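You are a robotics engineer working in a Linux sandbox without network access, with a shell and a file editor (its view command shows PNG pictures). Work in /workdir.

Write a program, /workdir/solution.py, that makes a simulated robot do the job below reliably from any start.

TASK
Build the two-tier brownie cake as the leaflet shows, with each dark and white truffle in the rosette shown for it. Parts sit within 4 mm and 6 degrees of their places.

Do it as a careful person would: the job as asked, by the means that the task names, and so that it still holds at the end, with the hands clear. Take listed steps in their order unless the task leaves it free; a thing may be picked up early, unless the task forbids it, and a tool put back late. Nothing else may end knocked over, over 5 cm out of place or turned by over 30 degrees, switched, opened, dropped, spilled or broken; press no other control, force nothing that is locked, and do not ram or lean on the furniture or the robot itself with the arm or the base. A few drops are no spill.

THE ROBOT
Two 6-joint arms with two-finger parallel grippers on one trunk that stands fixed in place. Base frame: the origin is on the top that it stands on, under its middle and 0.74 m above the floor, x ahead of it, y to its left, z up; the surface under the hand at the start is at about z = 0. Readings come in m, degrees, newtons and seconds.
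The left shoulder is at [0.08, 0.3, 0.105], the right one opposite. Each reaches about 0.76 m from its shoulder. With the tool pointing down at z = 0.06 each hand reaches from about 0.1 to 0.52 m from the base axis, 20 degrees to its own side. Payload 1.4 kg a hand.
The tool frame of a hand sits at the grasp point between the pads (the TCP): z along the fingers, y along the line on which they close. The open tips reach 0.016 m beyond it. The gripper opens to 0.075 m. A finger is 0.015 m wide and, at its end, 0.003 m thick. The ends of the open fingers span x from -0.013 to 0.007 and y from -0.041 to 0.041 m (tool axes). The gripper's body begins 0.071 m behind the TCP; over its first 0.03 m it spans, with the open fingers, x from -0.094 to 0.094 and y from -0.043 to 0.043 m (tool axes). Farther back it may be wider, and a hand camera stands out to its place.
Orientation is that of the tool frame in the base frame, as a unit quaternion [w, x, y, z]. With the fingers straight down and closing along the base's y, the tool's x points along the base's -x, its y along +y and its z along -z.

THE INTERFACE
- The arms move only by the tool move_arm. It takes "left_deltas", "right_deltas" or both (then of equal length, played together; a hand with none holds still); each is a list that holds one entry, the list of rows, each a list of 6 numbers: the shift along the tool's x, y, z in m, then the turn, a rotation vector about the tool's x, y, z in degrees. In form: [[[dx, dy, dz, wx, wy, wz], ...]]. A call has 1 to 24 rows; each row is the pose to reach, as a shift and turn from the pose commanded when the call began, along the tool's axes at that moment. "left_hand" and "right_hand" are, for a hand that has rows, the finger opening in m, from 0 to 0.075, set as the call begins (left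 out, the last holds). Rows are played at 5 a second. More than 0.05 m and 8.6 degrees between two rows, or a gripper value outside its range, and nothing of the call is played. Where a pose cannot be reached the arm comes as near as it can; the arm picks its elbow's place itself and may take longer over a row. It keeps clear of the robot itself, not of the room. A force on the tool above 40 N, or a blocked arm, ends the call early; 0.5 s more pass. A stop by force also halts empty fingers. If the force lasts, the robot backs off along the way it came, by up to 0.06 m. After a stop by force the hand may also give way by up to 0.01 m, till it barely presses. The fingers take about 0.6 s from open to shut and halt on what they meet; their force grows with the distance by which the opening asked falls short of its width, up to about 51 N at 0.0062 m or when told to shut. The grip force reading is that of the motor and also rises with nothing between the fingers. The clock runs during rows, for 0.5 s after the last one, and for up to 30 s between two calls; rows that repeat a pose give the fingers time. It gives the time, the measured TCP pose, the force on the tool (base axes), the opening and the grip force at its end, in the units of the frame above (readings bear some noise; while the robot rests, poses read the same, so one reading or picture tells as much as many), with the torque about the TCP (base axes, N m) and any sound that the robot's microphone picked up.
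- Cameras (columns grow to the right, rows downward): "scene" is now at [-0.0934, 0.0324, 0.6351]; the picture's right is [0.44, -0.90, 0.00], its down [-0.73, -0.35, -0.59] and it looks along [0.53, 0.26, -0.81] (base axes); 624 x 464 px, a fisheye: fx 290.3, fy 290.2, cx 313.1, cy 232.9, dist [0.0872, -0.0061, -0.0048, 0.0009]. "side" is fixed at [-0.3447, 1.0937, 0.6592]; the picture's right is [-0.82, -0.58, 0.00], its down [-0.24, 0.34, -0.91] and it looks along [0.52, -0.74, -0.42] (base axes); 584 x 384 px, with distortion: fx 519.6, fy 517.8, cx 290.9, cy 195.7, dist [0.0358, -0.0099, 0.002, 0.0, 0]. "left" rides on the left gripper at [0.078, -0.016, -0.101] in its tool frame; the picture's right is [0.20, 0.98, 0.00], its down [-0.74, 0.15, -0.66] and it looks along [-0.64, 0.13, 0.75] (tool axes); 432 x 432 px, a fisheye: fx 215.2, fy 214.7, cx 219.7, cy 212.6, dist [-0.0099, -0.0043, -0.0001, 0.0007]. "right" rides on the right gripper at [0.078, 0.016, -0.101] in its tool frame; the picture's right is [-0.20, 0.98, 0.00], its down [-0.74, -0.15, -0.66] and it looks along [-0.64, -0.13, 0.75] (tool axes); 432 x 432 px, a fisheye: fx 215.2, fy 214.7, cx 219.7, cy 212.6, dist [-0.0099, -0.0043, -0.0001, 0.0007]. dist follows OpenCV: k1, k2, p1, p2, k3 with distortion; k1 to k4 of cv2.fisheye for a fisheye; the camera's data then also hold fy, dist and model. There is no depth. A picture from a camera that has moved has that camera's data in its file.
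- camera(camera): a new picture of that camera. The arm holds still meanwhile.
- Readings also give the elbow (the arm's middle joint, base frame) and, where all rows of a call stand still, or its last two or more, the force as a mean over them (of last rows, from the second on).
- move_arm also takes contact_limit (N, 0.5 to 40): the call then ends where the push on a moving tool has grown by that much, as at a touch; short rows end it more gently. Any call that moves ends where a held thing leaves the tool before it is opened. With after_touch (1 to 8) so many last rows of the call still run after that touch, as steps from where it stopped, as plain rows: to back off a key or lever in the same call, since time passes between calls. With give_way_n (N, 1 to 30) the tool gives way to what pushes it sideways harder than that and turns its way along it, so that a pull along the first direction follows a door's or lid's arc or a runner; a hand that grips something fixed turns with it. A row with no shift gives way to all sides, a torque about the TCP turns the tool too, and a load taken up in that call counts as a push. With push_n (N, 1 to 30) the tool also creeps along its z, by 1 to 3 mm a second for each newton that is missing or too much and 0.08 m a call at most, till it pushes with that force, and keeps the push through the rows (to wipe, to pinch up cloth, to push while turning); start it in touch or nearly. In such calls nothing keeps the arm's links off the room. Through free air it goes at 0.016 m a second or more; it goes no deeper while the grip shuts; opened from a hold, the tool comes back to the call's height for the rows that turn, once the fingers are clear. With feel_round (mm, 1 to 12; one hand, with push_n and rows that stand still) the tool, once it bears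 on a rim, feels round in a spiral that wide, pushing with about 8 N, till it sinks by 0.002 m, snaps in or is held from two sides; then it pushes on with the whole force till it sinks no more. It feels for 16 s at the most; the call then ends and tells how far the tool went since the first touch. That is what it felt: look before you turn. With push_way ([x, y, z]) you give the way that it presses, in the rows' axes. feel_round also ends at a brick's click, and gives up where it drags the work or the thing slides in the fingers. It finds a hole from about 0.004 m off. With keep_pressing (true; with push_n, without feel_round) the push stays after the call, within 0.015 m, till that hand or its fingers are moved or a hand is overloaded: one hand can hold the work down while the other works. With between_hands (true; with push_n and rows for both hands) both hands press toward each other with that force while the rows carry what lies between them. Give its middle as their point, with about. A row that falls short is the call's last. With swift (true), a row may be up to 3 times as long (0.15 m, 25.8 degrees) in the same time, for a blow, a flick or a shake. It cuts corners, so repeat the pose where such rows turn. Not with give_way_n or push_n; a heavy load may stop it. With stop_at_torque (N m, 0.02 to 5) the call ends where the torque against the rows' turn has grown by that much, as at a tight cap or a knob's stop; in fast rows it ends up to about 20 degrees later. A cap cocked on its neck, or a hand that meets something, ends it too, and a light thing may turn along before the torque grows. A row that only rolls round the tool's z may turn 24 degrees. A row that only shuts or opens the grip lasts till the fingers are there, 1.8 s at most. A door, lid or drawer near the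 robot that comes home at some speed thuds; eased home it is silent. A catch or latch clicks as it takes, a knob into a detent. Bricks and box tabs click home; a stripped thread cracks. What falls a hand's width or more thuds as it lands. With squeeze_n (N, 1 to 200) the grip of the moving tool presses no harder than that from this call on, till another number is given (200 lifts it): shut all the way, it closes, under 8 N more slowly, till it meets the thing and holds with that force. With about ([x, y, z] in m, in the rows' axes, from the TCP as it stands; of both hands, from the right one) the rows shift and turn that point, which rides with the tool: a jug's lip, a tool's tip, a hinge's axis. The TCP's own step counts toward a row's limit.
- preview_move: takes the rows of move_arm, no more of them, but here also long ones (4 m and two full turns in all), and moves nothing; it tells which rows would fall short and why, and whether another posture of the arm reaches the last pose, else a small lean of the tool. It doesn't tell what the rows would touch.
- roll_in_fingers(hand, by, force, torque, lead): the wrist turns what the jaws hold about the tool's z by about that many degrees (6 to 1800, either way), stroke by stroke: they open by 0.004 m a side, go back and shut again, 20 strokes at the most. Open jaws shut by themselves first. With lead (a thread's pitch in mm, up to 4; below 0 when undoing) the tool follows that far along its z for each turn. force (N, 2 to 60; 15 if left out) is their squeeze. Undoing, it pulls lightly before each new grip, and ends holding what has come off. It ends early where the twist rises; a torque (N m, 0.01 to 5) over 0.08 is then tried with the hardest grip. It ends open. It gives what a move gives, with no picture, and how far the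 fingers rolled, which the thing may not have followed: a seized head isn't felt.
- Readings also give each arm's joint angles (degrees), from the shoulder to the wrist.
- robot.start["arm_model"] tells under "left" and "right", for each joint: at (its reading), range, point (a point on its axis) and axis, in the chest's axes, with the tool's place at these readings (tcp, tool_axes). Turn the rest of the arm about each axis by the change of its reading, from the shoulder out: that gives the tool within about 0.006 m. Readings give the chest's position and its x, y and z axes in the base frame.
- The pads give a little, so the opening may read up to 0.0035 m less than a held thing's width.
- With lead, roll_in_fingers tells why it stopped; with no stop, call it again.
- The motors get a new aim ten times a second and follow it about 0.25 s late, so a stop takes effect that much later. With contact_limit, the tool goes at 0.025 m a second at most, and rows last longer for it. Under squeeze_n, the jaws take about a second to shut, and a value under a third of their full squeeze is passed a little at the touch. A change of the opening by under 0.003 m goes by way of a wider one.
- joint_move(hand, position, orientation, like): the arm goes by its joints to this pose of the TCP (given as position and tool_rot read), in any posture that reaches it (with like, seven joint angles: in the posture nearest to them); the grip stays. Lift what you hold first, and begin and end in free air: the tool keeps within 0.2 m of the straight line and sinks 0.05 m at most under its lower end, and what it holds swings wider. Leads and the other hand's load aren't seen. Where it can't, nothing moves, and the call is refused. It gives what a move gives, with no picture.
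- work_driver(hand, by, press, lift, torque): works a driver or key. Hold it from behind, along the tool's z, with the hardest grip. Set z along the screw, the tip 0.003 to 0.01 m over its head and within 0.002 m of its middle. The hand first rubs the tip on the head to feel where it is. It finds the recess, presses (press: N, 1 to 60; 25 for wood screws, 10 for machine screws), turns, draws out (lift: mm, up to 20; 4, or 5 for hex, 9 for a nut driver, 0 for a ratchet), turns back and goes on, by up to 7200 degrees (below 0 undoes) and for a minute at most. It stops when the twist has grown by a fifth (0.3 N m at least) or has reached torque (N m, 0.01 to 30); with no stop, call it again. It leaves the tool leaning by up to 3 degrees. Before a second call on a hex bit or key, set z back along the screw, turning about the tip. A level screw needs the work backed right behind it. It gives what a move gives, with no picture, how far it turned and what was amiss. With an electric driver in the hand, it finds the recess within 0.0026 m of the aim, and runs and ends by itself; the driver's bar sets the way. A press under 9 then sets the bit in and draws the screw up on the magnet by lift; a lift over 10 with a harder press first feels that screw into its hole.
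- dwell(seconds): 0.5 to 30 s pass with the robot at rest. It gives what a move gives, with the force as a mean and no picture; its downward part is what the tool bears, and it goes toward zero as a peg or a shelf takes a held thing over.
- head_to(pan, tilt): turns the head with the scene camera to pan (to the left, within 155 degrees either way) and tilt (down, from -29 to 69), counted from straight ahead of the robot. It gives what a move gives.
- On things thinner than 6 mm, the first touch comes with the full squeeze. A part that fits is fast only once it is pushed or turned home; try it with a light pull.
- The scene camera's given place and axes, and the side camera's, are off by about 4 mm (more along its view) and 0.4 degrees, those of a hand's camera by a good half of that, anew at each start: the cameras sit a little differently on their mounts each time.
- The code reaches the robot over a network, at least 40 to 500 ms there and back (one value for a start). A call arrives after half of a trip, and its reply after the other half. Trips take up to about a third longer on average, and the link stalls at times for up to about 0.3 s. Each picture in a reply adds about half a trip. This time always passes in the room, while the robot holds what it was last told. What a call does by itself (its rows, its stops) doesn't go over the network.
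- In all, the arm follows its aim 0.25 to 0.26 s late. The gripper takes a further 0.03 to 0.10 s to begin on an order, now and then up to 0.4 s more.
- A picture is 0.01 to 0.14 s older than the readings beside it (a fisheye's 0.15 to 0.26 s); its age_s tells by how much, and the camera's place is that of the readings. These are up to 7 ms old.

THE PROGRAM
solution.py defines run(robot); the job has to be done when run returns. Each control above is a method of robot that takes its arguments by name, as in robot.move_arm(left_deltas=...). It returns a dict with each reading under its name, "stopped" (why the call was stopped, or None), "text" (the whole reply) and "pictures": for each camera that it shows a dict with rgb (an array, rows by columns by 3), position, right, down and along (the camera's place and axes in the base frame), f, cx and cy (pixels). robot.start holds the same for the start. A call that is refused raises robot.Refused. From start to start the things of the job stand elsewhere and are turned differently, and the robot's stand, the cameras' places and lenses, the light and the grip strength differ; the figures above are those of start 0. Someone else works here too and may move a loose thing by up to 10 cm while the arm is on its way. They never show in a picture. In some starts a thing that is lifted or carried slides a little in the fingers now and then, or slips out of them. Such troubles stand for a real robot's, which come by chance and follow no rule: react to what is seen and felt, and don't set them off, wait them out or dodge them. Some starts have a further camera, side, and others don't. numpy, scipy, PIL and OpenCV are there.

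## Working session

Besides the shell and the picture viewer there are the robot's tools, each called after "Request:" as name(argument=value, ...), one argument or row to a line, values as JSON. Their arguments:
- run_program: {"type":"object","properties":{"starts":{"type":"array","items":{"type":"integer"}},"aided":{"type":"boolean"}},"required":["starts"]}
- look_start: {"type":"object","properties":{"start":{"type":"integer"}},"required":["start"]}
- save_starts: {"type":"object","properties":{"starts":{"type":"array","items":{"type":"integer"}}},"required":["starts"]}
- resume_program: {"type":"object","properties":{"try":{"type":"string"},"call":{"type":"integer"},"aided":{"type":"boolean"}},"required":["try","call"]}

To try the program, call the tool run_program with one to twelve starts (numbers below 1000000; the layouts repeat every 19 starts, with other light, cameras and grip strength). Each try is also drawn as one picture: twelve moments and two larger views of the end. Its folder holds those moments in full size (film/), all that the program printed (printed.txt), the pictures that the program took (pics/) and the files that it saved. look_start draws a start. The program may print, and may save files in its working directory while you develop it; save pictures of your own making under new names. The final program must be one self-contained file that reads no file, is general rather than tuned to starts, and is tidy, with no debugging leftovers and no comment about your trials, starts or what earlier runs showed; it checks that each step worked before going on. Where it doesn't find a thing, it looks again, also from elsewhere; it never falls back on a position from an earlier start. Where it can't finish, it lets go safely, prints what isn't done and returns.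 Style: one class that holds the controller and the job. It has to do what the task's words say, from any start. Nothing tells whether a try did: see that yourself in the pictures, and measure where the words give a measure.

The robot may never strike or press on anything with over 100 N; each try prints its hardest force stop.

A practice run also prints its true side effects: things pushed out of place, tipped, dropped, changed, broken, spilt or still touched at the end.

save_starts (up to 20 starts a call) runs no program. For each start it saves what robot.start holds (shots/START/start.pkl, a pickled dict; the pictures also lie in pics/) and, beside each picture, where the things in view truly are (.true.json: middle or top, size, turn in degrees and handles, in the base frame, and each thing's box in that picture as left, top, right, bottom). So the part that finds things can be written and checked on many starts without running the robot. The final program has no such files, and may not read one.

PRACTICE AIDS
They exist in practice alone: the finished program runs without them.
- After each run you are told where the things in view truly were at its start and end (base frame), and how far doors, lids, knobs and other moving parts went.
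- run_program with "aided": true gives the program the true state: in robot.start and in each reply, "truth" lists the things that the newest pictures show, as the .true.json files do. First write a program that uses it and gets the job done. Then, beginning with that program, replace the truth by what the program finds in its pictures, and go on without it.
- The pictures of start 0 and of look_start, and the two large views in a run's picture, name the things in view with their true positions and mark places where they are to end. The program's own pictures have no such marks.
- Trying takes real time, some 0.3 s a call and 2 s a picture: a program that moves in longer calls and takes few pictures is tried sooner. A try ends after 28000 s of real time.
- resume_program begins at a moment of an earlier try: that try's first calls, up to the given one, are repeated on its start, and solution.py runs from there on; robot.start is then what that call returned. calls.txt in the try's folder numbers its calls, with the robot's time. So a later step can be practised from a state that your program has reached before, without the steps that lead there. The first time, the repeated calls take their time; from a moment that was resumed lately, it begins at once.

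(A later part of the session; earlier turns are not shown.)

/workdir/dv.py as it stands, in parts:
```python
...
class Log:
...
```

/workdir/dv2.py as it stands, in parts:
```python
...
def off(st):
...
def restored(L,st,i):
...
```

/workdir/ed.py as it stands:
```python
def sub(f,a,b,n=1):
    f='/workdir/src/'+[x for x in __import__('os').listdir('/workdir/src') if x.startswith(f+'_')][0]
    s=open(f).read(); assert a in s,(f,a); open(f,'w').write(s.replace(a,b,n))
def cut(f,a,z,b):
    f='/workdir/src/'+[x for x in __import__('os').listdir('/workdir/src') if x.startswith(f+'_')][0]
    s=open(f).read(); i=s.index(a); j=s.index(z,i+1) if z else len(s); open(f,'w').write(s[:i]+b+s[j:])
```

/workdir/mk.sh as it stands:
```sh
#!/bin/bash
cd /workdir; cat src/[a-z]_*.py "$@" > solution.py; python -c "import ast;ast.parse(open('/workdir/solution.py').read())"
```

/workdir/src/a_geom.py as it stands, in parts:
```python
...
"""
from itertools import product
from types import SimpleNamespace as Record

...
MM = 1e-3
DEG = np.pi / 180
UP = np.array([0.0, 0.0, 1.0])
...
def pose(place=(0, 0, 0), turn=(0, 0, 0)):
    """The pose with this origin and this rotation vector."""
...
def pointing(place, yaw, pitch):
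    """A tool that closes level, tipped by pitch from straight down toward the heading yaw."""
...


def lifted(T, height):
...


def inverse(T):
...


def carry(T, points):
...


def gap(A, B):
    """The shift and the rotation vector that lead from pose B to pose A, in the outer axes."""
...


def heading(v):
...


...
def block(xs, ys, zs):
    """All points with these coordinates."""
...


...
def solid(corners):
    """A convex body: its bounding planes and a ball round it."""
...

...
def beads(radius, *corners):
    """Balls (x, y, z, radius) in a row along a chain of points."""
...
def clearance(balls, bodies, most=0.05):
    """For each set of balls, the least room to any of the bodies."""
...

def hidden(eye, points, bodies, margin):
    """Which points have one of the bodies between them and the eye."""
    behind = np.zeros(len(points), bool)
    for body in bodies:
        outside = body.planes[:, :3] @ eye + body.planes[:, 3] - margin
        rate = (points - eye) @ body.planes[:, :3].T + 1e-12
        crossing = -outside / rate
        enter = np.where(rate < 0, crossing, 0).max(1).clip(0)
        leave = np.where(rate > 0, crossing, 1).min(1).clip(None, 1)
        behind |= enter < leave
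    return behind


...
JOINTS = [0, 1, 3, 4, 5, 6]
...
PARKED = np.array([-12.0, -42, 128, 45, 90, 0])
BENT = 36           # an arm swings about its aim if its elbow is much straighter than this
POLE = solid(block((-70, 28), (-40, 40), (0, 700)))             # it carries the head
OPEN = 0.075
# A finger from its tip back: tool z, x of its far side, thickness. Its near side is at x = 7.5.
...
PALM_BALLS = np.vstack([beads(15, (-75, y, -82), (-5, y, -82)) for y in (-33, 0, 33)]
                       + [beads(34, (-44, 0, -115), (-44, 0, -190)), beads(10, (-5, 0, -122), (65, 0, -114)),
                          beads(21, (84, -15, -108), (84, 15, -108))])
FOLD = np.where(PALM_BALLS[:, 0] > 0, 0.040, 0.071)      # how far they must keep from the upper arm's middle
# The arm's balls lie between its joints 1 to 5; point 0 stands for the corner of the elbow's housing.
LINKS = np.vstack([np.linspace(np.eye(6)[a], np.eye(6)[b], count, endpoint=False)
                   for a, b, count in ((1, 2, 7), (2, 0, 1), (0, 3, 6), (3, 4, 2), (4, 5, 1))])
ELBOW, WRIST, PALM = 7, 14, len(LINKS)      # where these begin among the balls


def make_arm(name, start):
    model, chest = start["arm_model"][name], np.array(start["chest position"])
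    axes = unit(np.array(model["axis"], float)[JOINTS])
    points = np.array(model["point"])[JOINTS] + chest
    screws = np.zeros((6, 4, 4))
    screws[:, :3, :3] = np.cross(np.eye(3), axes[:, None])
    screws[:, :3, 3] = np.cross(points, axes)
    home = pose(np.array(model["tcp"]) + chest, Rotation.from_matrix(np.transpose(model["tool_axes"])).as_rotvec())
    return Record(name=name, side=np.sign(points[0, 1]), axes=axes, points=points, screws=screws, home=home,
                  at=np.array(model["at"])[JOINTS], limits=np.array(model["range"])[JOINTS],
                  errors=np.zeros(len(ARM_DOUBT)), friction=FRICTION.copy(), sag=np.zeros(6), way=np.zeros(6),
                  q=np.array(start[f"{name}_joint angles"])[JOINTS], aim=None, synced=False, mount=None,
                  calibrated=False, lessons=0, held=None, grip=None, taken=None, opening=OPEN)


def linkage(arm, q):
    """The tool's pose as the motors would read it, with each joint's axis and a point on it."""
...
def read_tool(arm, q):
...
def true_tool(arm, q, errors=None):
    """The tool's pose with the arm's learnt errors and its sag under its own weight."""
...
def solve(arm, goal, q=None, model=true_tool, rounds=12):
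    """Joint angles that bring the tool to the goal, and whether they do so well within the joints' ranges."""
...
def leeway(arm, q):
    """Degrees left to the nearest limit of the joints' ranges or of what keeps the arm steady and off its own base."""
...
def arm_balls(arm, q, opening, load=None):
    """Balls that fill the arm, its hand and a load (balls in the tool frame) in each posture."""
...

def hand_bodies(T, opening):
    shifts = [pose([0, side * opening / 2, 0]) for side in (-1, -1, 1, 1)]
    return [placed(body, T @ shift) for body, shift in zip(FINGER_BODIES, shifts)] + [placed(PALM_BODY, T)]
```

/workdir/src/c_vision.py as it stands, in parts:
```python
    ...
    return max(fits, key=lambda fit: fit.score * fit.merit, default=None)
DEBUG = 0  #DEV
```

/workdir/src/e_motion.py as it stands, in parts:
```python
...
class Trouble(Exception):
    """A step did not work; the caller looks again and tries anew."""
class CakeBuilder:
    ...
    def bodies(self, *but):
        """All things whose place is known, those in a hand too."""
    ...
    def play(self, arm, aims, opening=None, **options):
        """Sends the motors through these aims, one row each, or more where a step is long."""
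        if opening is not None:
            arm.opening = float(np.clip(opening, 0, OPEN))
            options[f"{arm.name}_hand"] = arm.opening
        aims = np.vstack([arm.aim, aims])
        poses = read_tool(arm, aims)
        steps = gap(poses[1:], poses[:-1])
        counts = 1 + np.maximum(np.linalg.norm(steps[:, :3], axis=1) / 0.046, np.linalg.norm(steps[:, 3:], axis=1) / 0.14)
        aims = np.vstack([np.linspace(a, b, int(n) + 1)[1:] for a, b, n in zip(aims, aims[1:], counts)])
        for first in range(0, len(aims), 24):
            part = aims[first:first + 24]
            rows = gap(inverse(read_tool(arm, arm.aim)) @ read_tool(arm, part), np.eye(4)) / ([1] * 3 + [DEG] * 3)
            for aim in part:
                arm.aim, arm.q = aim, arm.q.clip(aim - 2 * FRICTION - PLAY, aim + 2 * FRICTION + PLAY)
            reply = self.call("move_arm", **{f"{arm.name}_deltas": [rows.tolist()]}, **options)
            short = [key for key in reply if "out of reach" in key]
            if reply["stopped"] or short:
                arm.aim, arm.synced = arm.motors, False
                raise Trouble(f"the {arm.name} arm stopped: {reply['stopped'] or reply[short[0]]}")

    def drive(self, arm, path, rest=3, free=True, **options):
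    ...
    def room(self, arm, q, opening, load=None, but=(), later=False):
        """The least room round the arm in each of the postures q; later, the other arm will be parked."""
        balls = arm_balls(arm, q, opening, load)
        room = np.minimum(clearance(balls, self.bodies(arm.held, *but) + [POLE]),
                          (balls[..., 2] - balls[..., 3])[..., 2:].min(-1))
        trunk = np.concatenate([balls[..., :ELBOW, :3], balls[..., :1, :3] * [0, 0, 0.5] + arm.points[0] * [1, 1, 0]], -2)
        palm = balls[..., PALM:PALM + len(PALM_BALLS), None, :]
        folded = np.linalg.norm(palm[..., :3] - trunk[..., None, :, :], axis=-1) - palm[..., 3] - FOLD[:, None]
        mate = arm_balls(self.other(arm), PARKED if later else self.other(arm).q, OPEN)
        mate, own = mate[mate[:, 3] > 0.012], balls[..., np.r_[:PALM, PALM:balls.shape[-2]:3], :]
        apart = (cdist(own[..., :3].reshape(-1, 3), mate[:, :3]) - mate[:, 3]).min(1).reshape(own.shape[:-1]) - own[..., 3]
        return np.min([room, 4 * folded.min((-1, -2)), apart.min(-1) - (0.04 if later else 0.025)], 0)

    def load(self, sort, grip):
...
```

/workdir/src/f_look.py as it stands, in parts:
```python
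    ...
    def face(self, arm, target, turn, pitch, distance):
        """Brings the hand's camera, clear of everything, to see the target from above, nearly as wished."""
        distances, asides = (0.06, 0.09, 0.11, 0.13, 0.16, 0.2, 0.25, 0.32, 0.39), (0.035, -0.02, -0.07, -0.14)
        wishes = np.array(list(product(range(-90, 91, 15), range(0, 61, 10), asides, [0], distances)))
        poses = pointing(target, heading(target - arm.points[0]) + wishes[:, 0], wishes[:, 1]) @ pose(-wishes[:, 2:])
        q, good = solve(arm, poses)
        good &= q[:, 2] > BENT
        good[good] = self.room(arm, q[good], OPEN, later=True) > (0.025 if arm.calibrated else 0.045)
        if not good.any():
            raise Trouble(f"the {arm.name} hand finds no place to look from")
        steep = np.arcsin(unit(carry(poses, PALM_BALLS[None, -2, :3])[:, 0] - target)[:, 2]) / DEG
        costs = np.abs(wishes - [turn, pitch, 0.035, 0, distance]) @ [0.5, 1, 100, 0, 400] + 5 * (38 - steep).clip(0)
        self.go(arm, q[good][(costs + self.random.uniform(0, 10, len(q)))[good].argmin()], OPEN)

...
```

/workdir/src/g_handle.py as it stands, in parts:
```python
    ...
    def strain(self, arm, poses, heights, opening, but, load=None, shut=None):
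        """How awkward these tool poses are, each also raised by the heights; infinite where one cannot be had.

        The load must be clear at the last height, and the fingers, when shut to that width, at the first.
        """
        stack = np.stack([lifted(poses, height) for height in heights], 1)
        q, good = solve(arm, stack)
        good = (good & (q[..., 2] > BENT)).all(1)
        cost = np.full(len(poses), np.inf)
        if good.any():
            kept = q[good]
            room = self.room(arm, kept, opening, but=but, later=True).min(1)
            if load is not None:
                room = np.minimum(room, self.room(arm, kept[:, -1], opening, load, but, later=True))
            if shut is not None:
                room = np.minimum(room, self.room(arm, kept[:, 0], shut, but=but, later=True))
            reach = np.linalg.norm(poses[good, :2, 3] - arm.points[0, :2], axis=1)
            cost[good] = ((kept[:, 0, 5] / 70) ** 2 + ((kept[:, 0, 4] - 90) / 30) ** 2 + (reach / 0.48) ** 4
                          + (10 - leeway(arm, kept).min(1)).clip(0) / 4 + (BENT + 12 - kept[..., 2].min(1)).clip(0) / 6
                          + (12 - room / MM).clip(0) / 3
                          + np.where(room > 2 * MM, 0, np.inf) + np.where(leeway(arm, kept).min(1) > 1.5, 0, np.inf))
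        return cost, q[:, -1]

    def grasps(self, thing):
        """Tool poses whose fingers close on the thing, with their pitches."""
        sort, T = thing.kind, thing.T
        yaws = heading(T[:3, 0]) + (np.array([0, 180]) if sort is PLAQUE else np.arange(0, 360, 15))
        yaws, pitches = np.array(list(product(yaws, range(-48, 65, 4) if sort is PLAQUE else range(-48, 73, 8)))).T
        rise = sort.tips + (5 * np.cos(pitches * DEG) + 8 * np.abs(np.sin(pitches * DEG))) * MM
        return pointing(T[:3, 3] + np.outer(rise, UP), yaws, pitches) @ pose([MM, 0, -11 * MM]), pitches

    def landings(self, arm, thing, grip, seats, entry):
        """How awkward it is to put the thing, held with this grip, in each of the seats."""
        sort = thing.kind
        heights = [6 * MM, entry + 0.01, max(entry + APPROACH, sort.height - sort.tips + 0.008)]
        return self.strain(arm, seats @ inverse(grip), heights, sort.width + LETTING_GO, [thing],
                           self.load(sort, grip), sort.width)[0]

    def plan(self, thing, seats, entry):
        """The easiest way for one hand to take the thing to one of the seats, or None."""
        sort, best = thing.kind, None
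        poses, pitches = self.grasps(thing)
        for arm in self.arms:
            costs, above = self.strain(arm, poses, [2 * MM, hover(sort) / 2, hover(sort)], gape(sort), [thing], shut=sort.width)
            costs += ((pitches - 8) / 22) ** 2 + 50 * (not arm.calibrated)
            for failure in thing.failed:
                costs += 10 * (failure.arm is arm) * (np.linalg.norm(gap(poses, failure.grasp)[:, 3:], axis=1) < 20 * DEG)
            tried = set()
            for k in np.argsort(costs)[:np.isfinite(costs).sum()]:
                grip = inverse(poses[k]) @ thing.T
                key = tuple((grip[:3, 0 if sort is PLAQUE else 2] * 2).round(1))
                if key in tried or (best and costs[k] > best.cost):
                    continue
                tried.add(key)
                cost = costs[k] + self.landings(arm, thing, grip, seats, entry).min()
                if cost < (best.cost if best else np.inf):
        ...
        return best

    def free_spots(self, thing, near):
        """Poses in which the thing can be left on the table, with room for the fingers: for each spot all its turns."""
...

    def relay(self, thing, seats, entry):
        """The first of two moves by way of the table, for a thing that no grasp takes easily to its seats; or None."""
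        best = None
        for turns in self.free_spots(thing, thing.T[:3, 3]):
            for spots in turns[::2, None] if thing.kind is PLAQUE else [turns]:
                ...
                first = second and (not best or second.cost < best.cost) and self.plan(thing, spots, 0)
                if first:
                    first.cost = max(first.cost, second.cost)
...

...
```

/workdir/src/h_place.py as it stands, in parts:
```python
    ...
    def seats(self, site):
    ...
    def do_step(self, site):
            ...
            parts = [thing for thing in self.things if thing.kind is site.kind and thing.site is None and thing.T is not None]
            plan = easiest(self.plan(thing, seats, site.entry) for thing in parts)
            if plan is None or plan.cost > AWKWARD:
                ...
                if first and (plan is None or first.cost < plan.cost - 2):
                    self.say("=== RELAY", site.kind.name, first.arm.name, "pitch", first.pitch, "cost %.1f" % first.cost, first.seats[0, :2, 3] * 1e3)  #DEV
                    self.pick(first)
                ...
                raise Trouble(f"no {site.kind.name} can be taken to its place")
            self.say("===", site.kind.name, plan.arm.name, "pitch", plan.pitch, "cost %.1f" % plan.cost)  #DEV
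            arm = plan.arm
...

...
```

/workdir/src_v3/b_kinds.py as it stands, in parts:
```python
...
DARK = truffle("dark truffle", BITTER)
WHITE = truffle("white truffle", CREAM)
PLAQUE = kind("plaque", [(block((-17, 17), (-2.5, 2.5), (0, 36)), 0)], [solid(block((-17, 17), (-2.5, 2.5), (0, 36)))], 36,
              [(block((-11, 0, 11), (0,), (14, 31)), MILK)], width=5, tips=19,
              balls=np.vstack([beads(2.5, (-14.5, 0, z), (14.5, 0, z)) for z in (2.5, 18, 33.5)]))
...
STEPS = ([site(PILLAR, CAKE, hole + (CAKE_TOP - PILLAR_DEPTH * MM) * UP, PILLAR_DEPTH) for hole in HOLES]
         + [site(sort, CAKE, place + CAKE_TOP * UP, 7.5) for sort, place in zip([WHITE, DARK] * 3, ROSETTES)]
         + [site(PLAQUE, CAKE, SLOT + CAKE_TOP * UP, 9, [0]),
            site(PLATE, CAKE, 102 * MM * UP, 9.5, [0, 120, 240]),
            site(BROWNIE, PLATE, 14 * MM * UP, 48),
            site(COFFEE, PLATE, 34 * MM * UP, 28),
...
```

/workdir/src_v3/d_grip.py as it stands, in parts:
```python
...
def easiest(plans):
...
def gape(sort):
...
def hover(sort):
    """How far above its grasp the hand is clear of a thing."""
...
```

```bash
cd /workdir && rm -rf src_v4 && cp -r src src_v4 && cat > p1.py <<'E'
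from ed import *
sub('a','from itertools import product\n','import re\nfrom itertools import product\n')
sub('a','''POLE = solid(block((-70, 28), (-40, 40), (0, 700)))             # it carries the head
''','''POLE = np.array([(38, 0, 0), (-130, 0, 343), (-95, 0, 640)]) * MM       # it carries the head
''')
sub('a','''                          beads(21, (84, -15, -108), (84, 15, -108))])
FOLD = np.where(PALM_BALLS[:, 0] > 0, 0.040, 0.071)      # how far they must keep from the upper arm's middle
''','''                          beads(21, (84, -15, -108), (84, 15, -108))])
LENS = np.array([[0.078, 0, -0.101]])
# The balls round the right hand that the robot keeps off its own body; the left hand's are their mirror image.
GUARDS = np.vstack([beads(33, (79, 19, -114)), beads(31, (-6, -49, -64), (-6, 49, -64)), beads(69, (-46, 0, -110), (-46, 0, -190))]
                   + [beads(radius, (x, side * y, z)) for side in (-1, 1)
                      for x, y, z, radius in ((0, 40, 10, 14), (-11, 33, -19, 38), (-77, 50, -58, 30))])
''')
sub('a','''def hidden(eye''','''def to_line(points, a, b):
    """The distances of points from the straight piece between a and b."""
    part = (((points - a) * (b - a)).sum(-1) / ((b - a) ** 2).sum(-1)).clip(0, 1)
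    return np.linalg.norm(points - a - part[..., None] * (b - a), axis=-1)


def hidden(eye''')
sub('a','calibrated=False, lessons=0, held=None','calibrated=False, lessons=0, refused=[], held=None')
sub('a','''def hand_bodies(T''','''def self_room(arm, q):
    """The room left before the robot would refuse the posture: from the hand to the upper arm, the arms' feet and the pole."""
    T, _, points = linkage(arm, q)
    hand = carry(T, GUARDS[:, :3] * [1, -arm.side, 1])
    shoulder, elbow, base = points[..., 1:2, :], points[..., 2:3, :], np.abs(arm.points[0])
    mirrored = np.where([0, 1, 0], np.abs(hand), hand)
    beside = np.abs(mirrored - base * [1, 1, 0] + [0.012, 0, 0]) - [0.034, 0.093, 0.05]
    rooms = [to_line(hand, shoulder, elbow) - 0.025, np.linalg.norm(hand - shoulder, axis=-1) - 0.032,
             to_line(mirrored, base * [1, 1, 0], base) - 0.029, np.linalg.norm(beside.clip(0), axis=-1),
             to_line(hand, *POLE[:2]) - 0.015]
    room = (np.min(rooms, 0) - GUARDS[:, 3]).min(-1)
    for refused in arm.refused:
        room = np.minimum(room, np.abs(q - refused).max(-1) * 2 * MM)
    return room


def hand_bodies(T''')
cut('e','        room = np.minimum(clearance(balls, self.bodies(arm.held, *but) + [POLE]),','        mate = arm_balls(','''        pole = np.minimum(to_line(balls[..., :3], *POLE[:2]) - 0.025, to_line(balls[..., :3], *POLE[1:]) - 0.06)
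        room = np.minimum(clearance(balls, self.bodies(arm.held, *but)),
                          (np.minimum(balls[..., 2], pole) - balls[..., 3])[..., 2:].min(-1))
''')
sub('e','[room, 4 * folded.min((-1, -2)), apart','[room, 1.5 * (self_room(arm, q) - 6 * MM), apart')
sub('e','''            short = [key for key in reply if "out of reach" in key]
            if reply["stopped"] or short:
                arm.aim, arm.synced = arm.motors, False
                raise Trouble(f"the {arm.name} arm stopped: {reply['stopped'] or reply[short[0]]}")
''','''            short = " ".join(str(reply[key]) for key in reply if "out of reach" in key)
            arm.refused += [part[int(row) - 1] for row in re.findall(r"row (\\d+): the arm would meet the robot's body", short)]
            if reply["stopped"] or short:
                arm.aim, arm.synced = arm.motors, False
                raise Trouble(f"the {arm.name} arm stopped: {reply['stopped'] or short}")
''')
sub('f','carry(poses, PALM_BALLS[None, -2, :3])','carry(poses, LENS)')
E
python p1.py && ./mk.sh dev_base.py && cat dv.py | head -20 && cat > t50.py <<'E'
from dv2 import *
import pickle
np.set_printoptions(linewidth=220,suppress=True,precision=1)
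D,mq=pickle.load(open('F.pkl','rb')); b=off(68%19); R=b.arms[1]
for k in ('base','cam','pole'):
    q,ok,_,o4=D[k][:4]; q,ok=q[o4],ok[o4]; r=self_room(R,q)*1e3
    print(k,len(q),'refused but room>0,6,10',[(~ok&(r>m)).sum() for m in (0,6,10)],'ok but room<-5',(ok&(r<-5)).sum(),(~ok).sum())
for st in (97,101,103,107,108,109):
    L=Log(21,st); b=off(st%19); o=[]
    for c in L.calls:
        k=[k for k in c['reply'] if 'out of reach' in k]
        if k:
            i=int('right' in k[0]); o.append(self_room(b.arms[i],c['arms'][i]['aim'])*1e3)
    allq=[min(self_room(b.arms[i],c['arms'][i]['aim']) for i in (0,1))*1e3 for c in L.calls if c['control']=='move_arm' and not any('out of reach' in k for k in c['reply'])]
    print(st,np.array(o),np.sort(allq)[:6])
print(self_room(b.arms[0],PARKED), b.room(b.arms[0],PARKED,OPEN))
E
python t50.py; python t31.py
```

```text
import glob,pickle,sys
exec(''.join(open(f).read() for f in sorted(glob.glob('/workdir/src/[a-z]_*.py'))))
import tl; from tl import save,grid
KINDS={k.name:k for k in(RACK,HOLDER,LEAFLET,SOCKETS,CAKE,PILLAR,PLATE,BROWNIE,COFFEE,ICED,CANDLE,PLAQUE,DARK,WHITE)}
class Log:
    def __init__(s,r,st=None):
        f=sorted(glob.glob(f'/workdir/runs/{r:03d}_start{"*" if st is None else st}/log.pkl'))[0]; s.L=pickle.load(open(f,'rb')); s.dir=f[:-8]
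        s.calls=[e[1] for e in s.L if e[0]=='call']; s.views={e[1]['id']:e[1] for e in s.L if e[0]=='view'}; s.matches=[e[1] for e in s.L if e[0]=='match']
        for m in s.matches: m['bodies']=[Record(planes=b[0].astype(float),middle=b[1],radius=b[2]) if type(b) is tuple else b for b in m['bodies']]
    def view(s,i,T=None,bodies=None):
        v=s.views[i]; rgb=v['rgb']
        return Record(id=i,rgb=rgb,tone=cv2.GaussianBlur(rgb.astype(np.float32),(0,0),.7),blind=np.unpackbits(v['blind'])[:rgb[...,0].size].reshape(rgb.shape[:2]),T=v['T'] if T is None else T,
            focus=v['focus'],centre=v['centre'],bend=v['bend'],bodies=(hand_bodies(v['tool'],v['width']) if v['arm'] else []) if bodies is None else bodies,tool=v['tool'],name=v['arm'],source=v['source'],hue=hues(cv2.GaussianBlur(rgb.astype(np.float32),(0,0),.7),v.get('grey',128)))
    def mv(s,m): return [s.view(*a) for a in m['views']]
    def redo(s,m,**k):
        a={n:m[n] for n in('guess','doubt','bodies','reach','spins','pivot','margin')}; a.update(k); return match(s.mv(m),KINDS[m['kind']],**a)
def over(v,sort,T,bodies=(),size=320,flip=True,text='',dots=True,pad=1.25,margin=1.5*MM,gamma=.75):
    P=carry(T,np.vstack([o[0] for o in sort.outlines]) if sort is not CAKE else lathe((100,55))); u=project(v,P); c=(u.min(0)+u.max(0))/2; r=max(np.ptp(u,axis=0).max()/2*pad,14); k=size/2/r*(-1 if flip and v.name else 1)
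    A=np.array([[k,0,size/2-k*c[0]],[0,k,size/2-k*c[1]]]); im=cv2.warpAffine((255*(v.rgb/255.)**gamma).astype(np.uint8),A,(size,size),flags=cv2.INTER_CUBIC)
    if dots:
base 333 refused but room>0,6,10 [np.int64(4), np.int64(0), np.int64(0)] ok but room<-5 1 222
cam 741 refused but room>0,6,10 [np.int64(13), np.int64(0), np.int64(0)] ok but room<-5 1 237
pole 473 refused but room>0,6,10 [np.int64(13), np.int64(4), np.int64(1)] ok but room<-5 1 112
97 [-1.2  0.2  0.6 -0.5  1.  -0.  -0.7 -0.4  0.1 -0.4 -0.6  0.2 -0.4] [1.8 3.4 4.5 4.6 5.4 6.3]
101 [-15.1] [-7.5 -7.5 -5.3 -3.5  1.4  1.6]
103 [ 8.9  7.7 -6.9] [ 0.5  7.2  8.6 11.2 11.4 11.5]
107 [1.8] [ 7.3  7.9 10.8 11.7 12.4 13.2]
108 [2.4] [-0.9  1.1  2.2  5.9  6.2  6.6]
109 [ 1.2 -7.1 -1.6] [-2.6 -1.8 -1.3 -0.7  0.6  1.2]
0.06136955686711407 0.05
[ 149.6 -349.9    0. ]
384 147
-30.0 -32.0 [-29.   13.1 128.9  73.1  90.2   4.2] [-28.9   7.7 123.7  83.5  90.2   4.2] lw 2.5 [12.6 16.1 18.8]
-45.0 -32.0 [-37.2  12.5 129.5  72.8  86.7  10. ] [-37.2   7.1 124.3  83.3  86.7  10. ] lw 2.7 [12.6 26.  32.8]
-45.0 -24.0 [-36.5   4.  133.6  69.1  87.3  11.1] [-36.5  -0.8 127.4  80.1  87.3  11.1] lw 5.9 [12.5 23.  28.3]
-60.0 -40.0 [-46.4  19.4 127.3  75.5  82.2  13.9] [-46.4  13.4 123.2  85.7  82.2  14. ] lw 0.3 [12.4 16.3 28.8]
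-30.0 -40.0 [-29.   21.3 124.8  77.   90.2   4.2] [-29.   15.4 120.8  86.9  90.2   4.2] lw -0.9 [12.4 23.7 24. ]
-15.0 -40.0 [-20.3  20.9 125.3  76.7  94.2  -0.7] [-20.3  15.  121.2  86.6  94.2  -0.7] lw -0.6 [12.4 13.5 13.9]
-45.0 -40.0 [-37.7  20.8 125.5  76.6  86.1   9. ] [-37.7  14.9 121.4  86.5  86.1   9.1] lw -0.5 [12.4 27.2 36.1]
-60.0 -32.0 [-45.5  11.1 131.1  72.   83.2  15.8] [-45.4   5.6 125.9  82.6  83.1  15.8] lw 3.4 [10.6 14.6 23.8]
-45.0 -16.0 [-35.7  -4.9 137.8  65.8  88.1  12.3] [-35.6  -9.1 130.7  77.   88.1  12.3] lw 9.0 [ 9.2 14.9 22.6]
-60.0 -24.0 [-44.2   2.5 135.   68.6  84.4  17.8] [-44.2  -2.3 128.7  79.7  84.4  17.9] lw 6.3 [ 7.9 12.5 18.6]
0.0 -40.0 [-11.6  19.8 126.9  75.8  98.2  -5.6] [-11.6  13.7 122.8  85.9  98.2  -5.7] lw 0.1 [6.4 5.7 6.8]
-60.0 -16.0 [-42.5  -6.3 138.9  65.5  85.9  20.2] [-42.4 -10.5 131.7  76.8  85.9  20.2] lw 9.2 [ 5.1 10.2 13.4]
-15.0 -32.0 [-20.7  12.7 129.3  72.9  93.8  -1.5] [-20.7   7.3 124.1  83.4  93.8  -1.5] lw 2.6 [3.5 4.7 7.8]
-30.0 -24.0 [-28.9   4.5 133.   69.4  90.3   4.3] [-28.9  -0.3 126.9  80.3  90.3   4.3] lw 5.7 [ 2.8  6.4 11.9]
None
('right', np.float64(-16.0), np.float64(3.2113406040431887))
```

```bash
cd /workdir && cat > t51.py <<'E'
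from dv2 import *
np.set_printoptions(linewidth=220,suppress=True,precision=1)
for st in (101,103,109):
    L=Log(21,st); b=off(st%19)
    for j,c in enumerate(L.calls):
        k=[k for k in c['reply'] if 'out of reach' in k]
        if k:
            i=int('right' in k[0]); arm=b.arms[i]; a0=L.calls[j-1]['arms'][i]['aim']; rows=np.array(c['args'][arm.name+'_deltas'][0])
            if L.calls[j-1]['control']=='joint_move': a0=np.array(L.calls[j-2]['reply'].get(arm.name+'_joint angles',L.calls[j-1]['reply'][arm.name+'_joint angles']))[JOINTS]
            P=read_tool(arm,a0)@pose(rows[:,:3],rows[:,3:]*DEG); q=solve(arm,P,a0,read_tool)[0]
            print(st,c['n'],c['reply'][k[0]][:12],self_room(arm,q)*1e3,q[0],P[0,:3,3]*1e3,c['reply'][arm.name+'_grip_width'])
L=Log(21,111); b=restored(L,111,max(L.views)); t=[t for t in b.things if t.kind is DARK and t.site is None]; print([x.T[:3,3]*1e3 for x in t])
for a in b.arms: a.q=PARKED
site=[s for s in STEPS if s.kind is DARK][-1]
for t in t:
  p=b.plan(t,b.seats(site),site.entry); print(p and (p.arm.name,p.pitch,p.cost))
  p=b.relay(t,b.seats(site),site.entry); print(p and (p.arm.name,p.pitch,p.cost))
poses,pitches=b.grasps(t); arm=b.arms[1]
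stack=np.stack([lifted(poses,h) for h in (2*MM,.022,.045)],1); q,good=solve(arm,stack); ok=np.abs(gap(stack,true_tool(arm,q))).max((1,2))<1e-3
lw=leeway(arm,q).min(1)
rm=np.array([b.room(arm,q[k],gape(WHITE),but=[t],later=True) for k in range(len(q))])
for k in sorted(np.flatnonzero(ok&(lw>-8)),key=lambda k:-rm[k].min())[:8]: print(heading(poses[k,:3,1]).round()-90,pitches[k],q[k,0],q[k,2],'lw %.1f'%(lw[k]),rm[k]*1e3,self_room(arm,q[k])*1e3)
E
python t51.py
```

```text
101 270 row 1 (row 1 [-15.1 -15.1 -15.1 -15.1] [ 79.8   7.5 114.9  61.3  82.   51. ] [ 48.4 -42.9  54.6] 0.0463
103 258 row 1 (row 1 [11.1  8.9  8.9  8.9  8.9] [ 83.5  22.9  98.5  20.1  80.1 -19.8] [ 100.3 -178.8   58.5] 0.0465
103 268 row 4 (row 4 [19.3 14.2 10.6  8.5  7.7  7.7  7.7  7.7] [74.5 47.3 53.1 78.  75.3 88.1] [ 103.8 -176.    75. ] 0.0465
103 293 row 1 (row 1 [-6.9 -6.9 -6.9 -6.9] [ 24.9 -45.4 147.3  42.7  73.6 -29.8] [223.1 195.8  81.3] 0.0223
109 243 row 3 (row 3 [1.2 1.2 1.2 1.2 1.2 1.2 1.2 1.2 1.2] [ 15.7 -39.1 142.3  45.8  72.2 -27.4] [239.4 217.   88.1] 0.0223
109 261 row 4 (row 4 [ 1.  -3.2 -7.1 -7.1 -7.1 -7.1] [ 15.4 -37.9 143.2  45.   72.7 -28.5] [240.2 220.   80.3] 0.0222
109 270 row 3 (row 3 [ 6.1  2.  -1.6 -1.6 -1.6 -1.6] [ 15.7 -40.2 139.4  49.   71.9 -26.9] [237.1 216.2 103.5] 0.0222
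[array([ 125.9, -338.8,    0. ])]
None
None
-30.0 -40.0 [-31.6  17.  131.   74.5  90.6   3.6] [-31.6  10.7 126.8  85.1  90.6   3.6] lw 0.9 [2.2 2.7 5.1] [7.4 7.8 9.4]
-15.0 -48.0 [-21.6  25.  128.2  77.3  94.4   0.3] [-21.6  18.  125.1  87.3  94.4   0.2] lw -1.3 [-3.   0.7  0.9] [7.8 6.5 6.6]
-30.0 -48.0 [-31.6  25.4 127.5  77.7  90.7   3.7] [-31.5  18.5 124.5  87.6  90.6   3.7] lw -1.6 [-3.   4.  10.3] [ 8.3  8.7 12.9]
-45.0 -48.0 [-41.5  25.2 127.7  77.5  86.9   7.2] [-41.5  18.3 124.7  87.5  86.9   7.2] lw -1.5 [-6.6 -6.1 12.8] [ 1.6  1.9 14.5]
-45.0 -40.0 [-41.2  16.8 131.2  74.4  87.2   7.7] [-41.2  10.4 127.   85.   87.2   7.7] lw 1.0 [-7.7 -7.2 10.5] [ 0.9  1.2 13. ]
0.0 -48.0 [-11.5  23.8 129.9  76.3  98.   -3.2] [-11.6  16.7 126.8  86.5  98.   -3.2] lw -0.5 [-6.9 -8.4 -7.7] [1.4 0.4 0.9]
-15.0 -40.0 [-22.   16.5 131.6  74.2  94.   -0.6] [-22.   10.1 127.4  84.8  94.   -0.6] lw 1.2 [-8.5 -7.9 -5. ] [0.3 0.7 2.6]
-30.0 -32.0 [-31.7   8.3 134.6  71.5  90.5   3.4] [-31.7   2.6 129.2  82.6  90.5   3.4] lw 3.4 [-9.4 -6.4 -1.2] [-0.3  1.7  5.2]
```

```bash
cd /workdir && python -c "
import cv2
im=cv2.imread('start0/pics/000_side.png'); cv2.imwrite('v/a.png',cv2.resize(im[60:384,200:584],None,fx=2.6,fy=2.6,interpolation=cv2.INTER_CUBIC))"
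```

```text
(no output)
```

View /workdir/v/a.png

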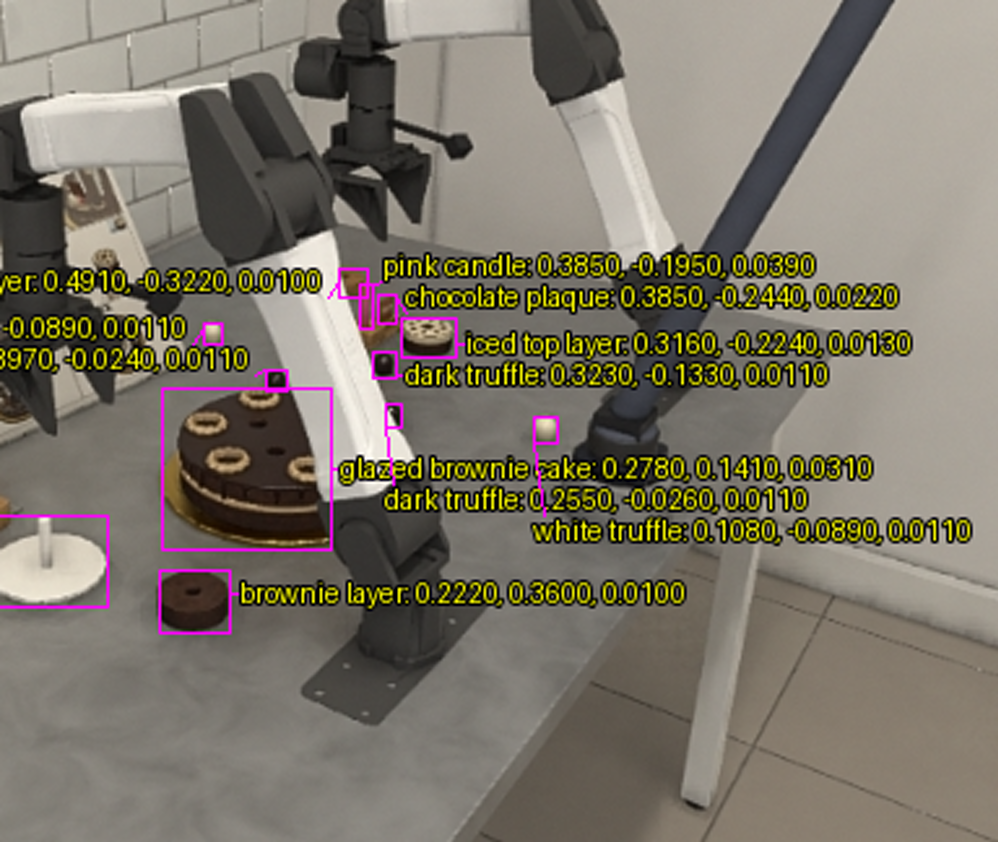

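```bash
cd /workdir && cat > p1.py <<'E'
from ed import *
sub('a','''    mirrored = np.where([0, 1, 0], np.abs(hand), hand)
''','''    mirrored, foreign = np.where([0, 1, 0], np.abs(hand), hand), 0.015 * (hand[..., 1] * arm.side < 0)
''')
sub('a','''to_line(mirrored, base * [1, 1, 0], base) - 0.029, np.linalg.norm(beside.clip(0), axis=-1),
''','''to_line(mirrored, base * [1, 1, 0], base) - 0.029 - foreign, np.linalg.norm(beside.clip(0), axis=-1) - foreign,
''')
sub('a','''       # it carries the head
''','''       # it carries the head
POLE_FOOT = solid(block((-5, 65), (-35, 35), (0, 60)))
''')
sub('e','clearance(balls, self.bodies(arm.held, *but)),','clearance(balls, self.bodies(arm.held, *but) + [POLE_FOOT]),')
sub('g','''                          + (12 - room / MM).clip(0) / 3
                          + np.where(room > 2 * MM, 0, np.inf) + np.where(leeway(arm, kept).min(1) > 1.5, 0, np.inf))
''','''                          + (12 - room / MM).clip(0) / 3 + 10 * (room < 2 * MM) + 10 * (leeway(arm, kept).min(1) < 1.5)
                          + np.where(room > 0.5 * MM, 0, np.inf))
''')
cut('g','    def grasps(self, thing)','    def landings(','''    def grasps(self, thing):
        """The ways to take the thing, the easiest first; they are sought more finely if at first there are none."""
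        sort, T, found = thing.kind, thing.T, []
        for step in (15, 5):
            yaws = heading(T[:3, 0]) + np.arange(0, 360, 180 if sort is PLAQUE else step)
            yaws, pitches = np.array(list(product(yaws, np.arange(-48, 73, step * 8 / 15 / (2 if sort is PLAQUE else 1))))).T
            rise = sort.tips + (5 * np.cos(pitches * DEG) + 8 * np.abs(np.sin(pitches * DEG))) * MM
            poses = pointing(T[:3, 3] + np.outer(rise, UP), yaws, pitches) @ pose([MM, 0, -11 * MM])
            for arm in self.arms:
                costs, above = self.strain(arm, poses, [2 * MM, hover(sort) / 2, hover(sort)], gape(sort), [thing], shut=sort.width)
                costs += ((pitches - 8) / 22) ** 2 + 50 * (not arm.calibrated)
                for failure in thing.failed:
                    costs += 10 * (failure.arm is arm) * (np.linalg.norm(gap(poses, failure.grasp)[:, 3:], axis=1) < 20 * DEG)
                found += [Record(cost=costs[k], thing=thing, arm=arm, grasp=poses[k], grip=inverse(poses[k]) @ T, above=above[k])
                          for k in np.flatnonzero(np.isfinite(costs))]
            if found:
                break
        return sorted(found, key=lambda way: way.cost)

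''')
cut('g','    def plan(self, thing','    def free_spots(','''    def plan(self, ways, seats, entry):
        """Of these ways to take a thing, the one that most easily brings it to one of the seats; or None."""
        best, tried = None, set()
        for way in ways:
            grip = way.arm.name, *(way.grip[:3, 0 if way.thing.kind is PLAQUE else 2] * 2).round(1)
            if grip not in tried and not (best and way.cost > best.cost):
                tried.add(grip)
                cost = way.cost + self.landings(way.arm, way.thing, way.grip, seats, entry).min()
                if cost < (best.cost if best else np.inf):
                    best = Record(**{**vars(way), "cost": cost, "seats": seats})
        return best

''')
cut('g','        best = None\n        for turns in self.free_spots','                if first:','''        best, ways = None, self.grasps(thing)
        for turns in self.free_spots(thing, thing.T[:3, 3]) if ways else []:
            for spots in turns[::2, None] if thing.kind is PLAQUE else [turns]:
                second = self.plan(self.grasps(Record(kind=thing.kind, T=spots[0], failed=[])), seats, entry)
                first = second and (not best or second.cost < best.cost) and self.plan(ways, spots, 0)
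''')
sub('h','easiest(self.plan(thing, seats, site.entry) for thing in parts)','easiest(self.plan(self.grasps(thing), seats, site.entry) for thing in parts)')
sub('h','"pitch", first.pitch,','"pitch", PITCH(first),')
sub('h','"pitch", plan.pitch,','"pitch", PITCH(plan),')
sub('c','DEBUG = 0  #DEV\n','DEBUG = 0  #DEV\nPITCH = lambda p: round(np.arctan2(p.grasp[2, 0], -p.grasp[2, 2]) / DEG * -1)  #DEV\n')
E
python p1.py && ./mk.sh dev_base.py && sed -i 's/b.plan(t,/b.plan(b.grasps(t),/; s/p\.pitch/PITCH(p)/g; s/r\.pitch/PITCH(r)/g' t6.py && cat > t52.py <<'E'
from dv2 import *
import time
np.set_printoptions(linewidth=220,suppress=True,precision=1)
L=Log(21,111); b=restored(L,111,max(L.views)); t=[t for t in b.things if t.kind is DARK and t.site is None][0]
for a in b.arms: a.q=PARKED
site=[s for s in STEPS if s.kind is DARK][-1]
t0=time.time(); w=b.grasps(t); print(len(w),time.time()-t0)
for x in w[:5]: print(x.cost,PITCH(x),x.above)
p=b.plan(w,b.seats(site),site.entry); print(p and (p.arm.name,PITCH(p),p.cost),time.time()-t0)
p=b.relay(t,b.seats(site),site.entry); print(p and (p.arm.name,PITCH(p),p.cost),time.time()-t0)
# map of graspable places near the base
for x in range(180,60,-15):
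    o=''
    for y in range(-420,-170,15):
        t.T=pose([x*MM,y*MM,0]); w=b.grasps(t) if np.hypot(x-60,y+300)>45 and np.hypot(x-60,y+300)<125 else None
        o+='    ' if w is None else '%4d'%w[0].cost if w else '   -'
    print(x,o,flush=True)
E
(python t6.py 0 2 4 6 8 10 12 14 16 18 > o1.txt 2>&1 &) ; timeout 560 python t52.py; cat o1.txt
```

```text
1 0.29190492630004883
20.308809815892978 -40 [-31.6  10.7 126.8  85.1  90.6   3.6]
('right', -40, np.float64(24.902814723226793)) 0.3184211254119873
('right', -40, np.float64(21.04654149005453)) 10.992825031280518
180                            0   0   0   0   0                        
165                    0   0   0   0   0   1   0   0   0                
150                1   1   1   1   3   4   3   3   1   0   0            
135            1   4   7   7   7   7  18  19   7   6   3   1   0        
120        0   6  19   -   -   -   -   -   -   -  20  19   6   2   0    
105        5  19   -   -   -   -   -       -   -   -   -   -   9   2    
90    1   6   -   -   -   -                       -   -   -   -  18   4
75    3   8   -   -   -   -                       -   -   -   -   -  18
0  l16/2 l16/2 l16/1 l8/2 l8/2 r32/6 l16/3 r24/5 r16/3 r24/4 l16/0 l16/4 r40/6 r32/5 r48/5 11
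2  l24/3 l32/3 l32/4 l8/2 l0/2 l8/2 l8/2 l24/3 l16/3 NONE-plaqu[385. -44.](relay r24/3) l16/1 l24/4 l40/7 l24/2 l32/2 12
4  l16/2 l16/2 l16/1 l16/3 l8/2 l0/3 l8/3 l40/7 r32/5 r24/4 l16/1 l24/3 r40/8 l24/4 r48/5 11
6  l8/1 l8/1 l8/0 r16/3 l8/2 r16/3 r24/3 r24/3 l0/4 r20/5 l16/0 l24/3 r24/4 r24/3 r32/2 11
8  l16/2 l16/2 l16/1 l8/2 l8/2 l16/3 l24/4 r-24/11(relay r0/2) r16/4 r24/4 l16/1 l24/4 r40/7 l24/3 l40/5 11
10  l16/2 l16/2 l16/1 r16/3 l16/3 r40/7 l24/4 r32/7 r16/4 r24/4 l16/2 l24/3 l32/5 l24/3 r48/5 11
12  l16/2 l8/1 l8/0 l8/3 r24/3 r32/5 r32/6 r16/4 r16/3 r24/4 l24/2 l16/4 l24/3 l24/4 r40/3 11
14  l16/2 l16/2 l16/1 l8/2 r24/3 l24/4 l40/7 r24/4 r32/4 r24/4 l16/0 l24/4 l24/3 l24/4 r40/5 9
16  l16/2 l16/2 l16/1 l8/2 l16/3 r24/3 r24/3 r24/3 r0/3 r24/4 l24/2 l24/3 r24/4 r24/3 r32/2 10
```

```bash
cd /workdir && cat o1.txt && git status 2>/dev/null | head -3; grep -n "def grasps" -A22 src/g_handle.py | head -40; ls runs | tail -5
```

```text
0  l16/2 l16/2 l16/1 l8/2 l8/2 r32/6 l16/3 r24/5 r16/3 r24/4 l16/0 l16/4 r40/6 r32/5 r48/5 11
2  l24/3 l32/3 l32/4 l8/2 l0/2 l8/2 l8/2 l24/3 l16/3 NONE-plaqu[385. -44.](relay r24/3) l16/1 l24/4 l40/7 l24/2 l32/2 12
4  l16/2 l16/2 l16/1 l16/3 l8/2 l0/3 l8/3 l40/7 r32/5 r24/4 l16/1 l24/3 r40/8 l24/4 r48/5 11
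6  l8/1 l8/1 l8/0 r16/3 l8/2 r16/3 r24/3 r24/3 l0/4 r20/5 l16/0 l24/3 r24/4 r24/3 r32/2 11
8  l16/2 l16/2 l16/1 l8/2 l8/2 l16/3 l24/4 r-24/11(relay r0/2) r16/4 r24/4 l16/1 l24/4 r40/7 l24/3 l40/5 11
10  l16/2 l16/2 l16/1 r16/3 l16/3 r40/7 l24/4 r32/7 r16/4 r24/4 l16/2 l24/3 l32/5 l24/3 r48/5 11
12  l16/2 l8/1 l8/0 l8/3 r24/3 r32/5 r32/6 r16/4 r16/3 r24/4 l24/2 l16/4 l24/3 l24/4 r40/3 11
14  l16/2 l16/2 l16/1 l8/2 r24/3 l24/4 l40/7 r24/4 r32/4 r24/4 l16/0 l24/4 l24/3 l24/4 r40/5 9
16  l16/2 l16/2 l16/1 l8/2 l16/3 r24/3 r24/3 r24/3 r0/3 r24/4 l24/2 l24/3 r24/4 r24/3 r32/2 10
18  l16/2 l16/2 l16/1 r8/3 l16/3 r24/4 l8/3 r24/3 r16/3 r24/4 l24/3 l24/3 r32/4 r32/5 r40/3 11
27:    def grasps(self, thing):
28-        """The ways to take the thing, the easiest first; they are sought more finely if at first there are none."""
29-        sort, T, found = thing.kind, thing.T, []
30-        for step in (15, 5):
31-            yaws = heading(T[:3, 0]) + np.arange(0, 360, 180 if sort is PLAQUE else step)
32-            yaws, pitches = np.array(list(product(yaws, np.arange(-48, 73, step * 8 / 15 / (2 if sort is PLAQUE else 1))))).T
33-            rise = sort.tips + (5 * np.cos(pitches * DEG) + 8 * np.abs(np.sin(pitches * DEG))) * MM
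34-            poses = pointing(T[:3, 3] + np.outer(rise, UP), yaws, pitches) @ pose([MM, 0, -11 * MM])
35-            for arm in self.arms:
36-                costs, above = self.strain(arm, poses, [2 * MM, hover(sort) / 2, hover(sort)], gape(sort), [thing], shut=sort.width)
37-                costs += ((pitches - 8) / 22) ** 2 + 50 * (not arm.calibrated)
38-                for failure in thing.failed:
39-                    costs += 10 * (failure.arm is arm) * (np.linalg.norm(gap(poses, failure.grasp)[:, 3:], axis=1) < 20 * DEG)
40-                found += [Record(cost=costs[k], thing=thing, arm=arm, grasp=poses[k], grip=inverse(poses[k]) @ T, above=above[k])
41-                          for k in np.flatnonzero(np.isfinite(costs))]
42-            if found:
43-                break
44-        return sorted(found, key=lambda way: way.cost)
45-
46-    def landings(self, arm, thing, grip, seats, entry):
47-        """How awkward it is to put the thing, held with this grip, in each of the seats."""
48-        sort = thing.kind
49-        heights = [6 * MM, entry + 0.01, max(entry + APPROACH, sort.height - sort.tips + 0.008)]
021_start109
021_start110
021_start111
021_start97
022_start68
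```

```bash
cd /workdir && ./sd 21 110 2 0 75 | head -60; cat vm.py
```

```text
[10] found leaflet [506.8 194.6 -0.5] m0.67 s0.82 h1.00
[10] found cake [269.9 159.4 0.4] m0.93 s0.98 h1.00
[10] found pillar rack [456.5 379.1 0.1] m0.63 s0.63 h0.66
[10] found candle holder [381.6 -190.7 -0] m1.00 s0.88 h1.00
[10] found tier plate [280.1 376.7 -0] m0.90 s0.95 h0.78
[10] found coffee sponge layer [153.9 -176.6 -0] m1.00 s0.98 h1.00
[10] found iced top layer [544.8 -258.3 -0] m0.99 s0.88 h1.00
[10] found white truffle [256.3 -112.4 -0] m1.00 s0.80 h1.00
[10] found dark truffle [210.9 -18.7 -0] m1.00 s1.00 h1.00
[10] found white truffle [281.2 -57.6 -0] m1.00 s0.66 h1.00
[10] found dark truffle [397.8 -71.7 0.1] m0.98 s1.00 h1.00
[10] found white truffle [428.9 -19.3 0] m0.95 s0.78 h1.00
[10] found dark truffle [441.8 -177.3 0] m0.85 s1.00 h1.00
[49] === pillar left pitch 16.0 cost 2.1
[54] found brownie layer [338 548.3 -0.4] m1.00 s0.96 h1.00
[54] see pillar None s0.29 h0.70 chi -1
[54] TROUBLE the pillar is not where it was
[59] === pillar left pitch 16.0 cost 2.9
[62] see pillar None s0.33 h0.79 chi -1
[62] TROUBLE the pillar is not where it was
[67] === pillar left pitch 24.0 cost 3.0
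[70] see pillar None s0.36 h0.79 chi -1
[70] TROUBLE the pillar is not where it was
[75] === pillar left pitch 24.0 cost 3.0
from dv2 import *
import sys
# vm.py run start id:kind ...
L=Log(int(sys.argv[1]),int(sys.argv[2])); ims=[]
for a in sys.argv[3:]:
    a=a.split(':'); i=int(a[0]); i=min(L.views,key=lambda j:abs(j-i))
    if len(a)==1: r=L.views[i]['rgb']; r=r[::-1,::-1] if L.views[i]['arm'] else r[40:464,100:524]; im=cv2.resize(r,(312,312),interpolation=cv2.INTER_AREA); cv2.putText(im,str(i),(2,12),0,.42,(255,255,0),1); ims.append(im); continue
    ms=[m for m in L.matches if m['views'][0][0]==i and m['kind'].startswith(a[1])]; ms=ms if len(a)>2 and a[2]=='*' else [ms[int(a[2]) if len(a)>2 and a[2] else -1]]
    for m in ms: ims.append(over(L.mv(m)[0],KINDS[m['kind']],m['T'],m['bodies'],312,text='%d %s s%.2f h%.2f'%(i,m['kind'][:7],m['score'],m['share']),margin=m['margin'],pad=float(a[3]) if len(a)>3 else 1.4,gamma=.85))
save('m',grid(ims,min(6,len(ims))))
```

```bash
cd /workdir && python vm.py 21 110 10 10:pillar:0:2 54 "54:pillar:*:1.8" 62 && python - <<'E'
import cv2
im=cv2.imread('/workdir/v/m.png'); print(im.shape)
E
```

```text
(312, 1872, 3)
```

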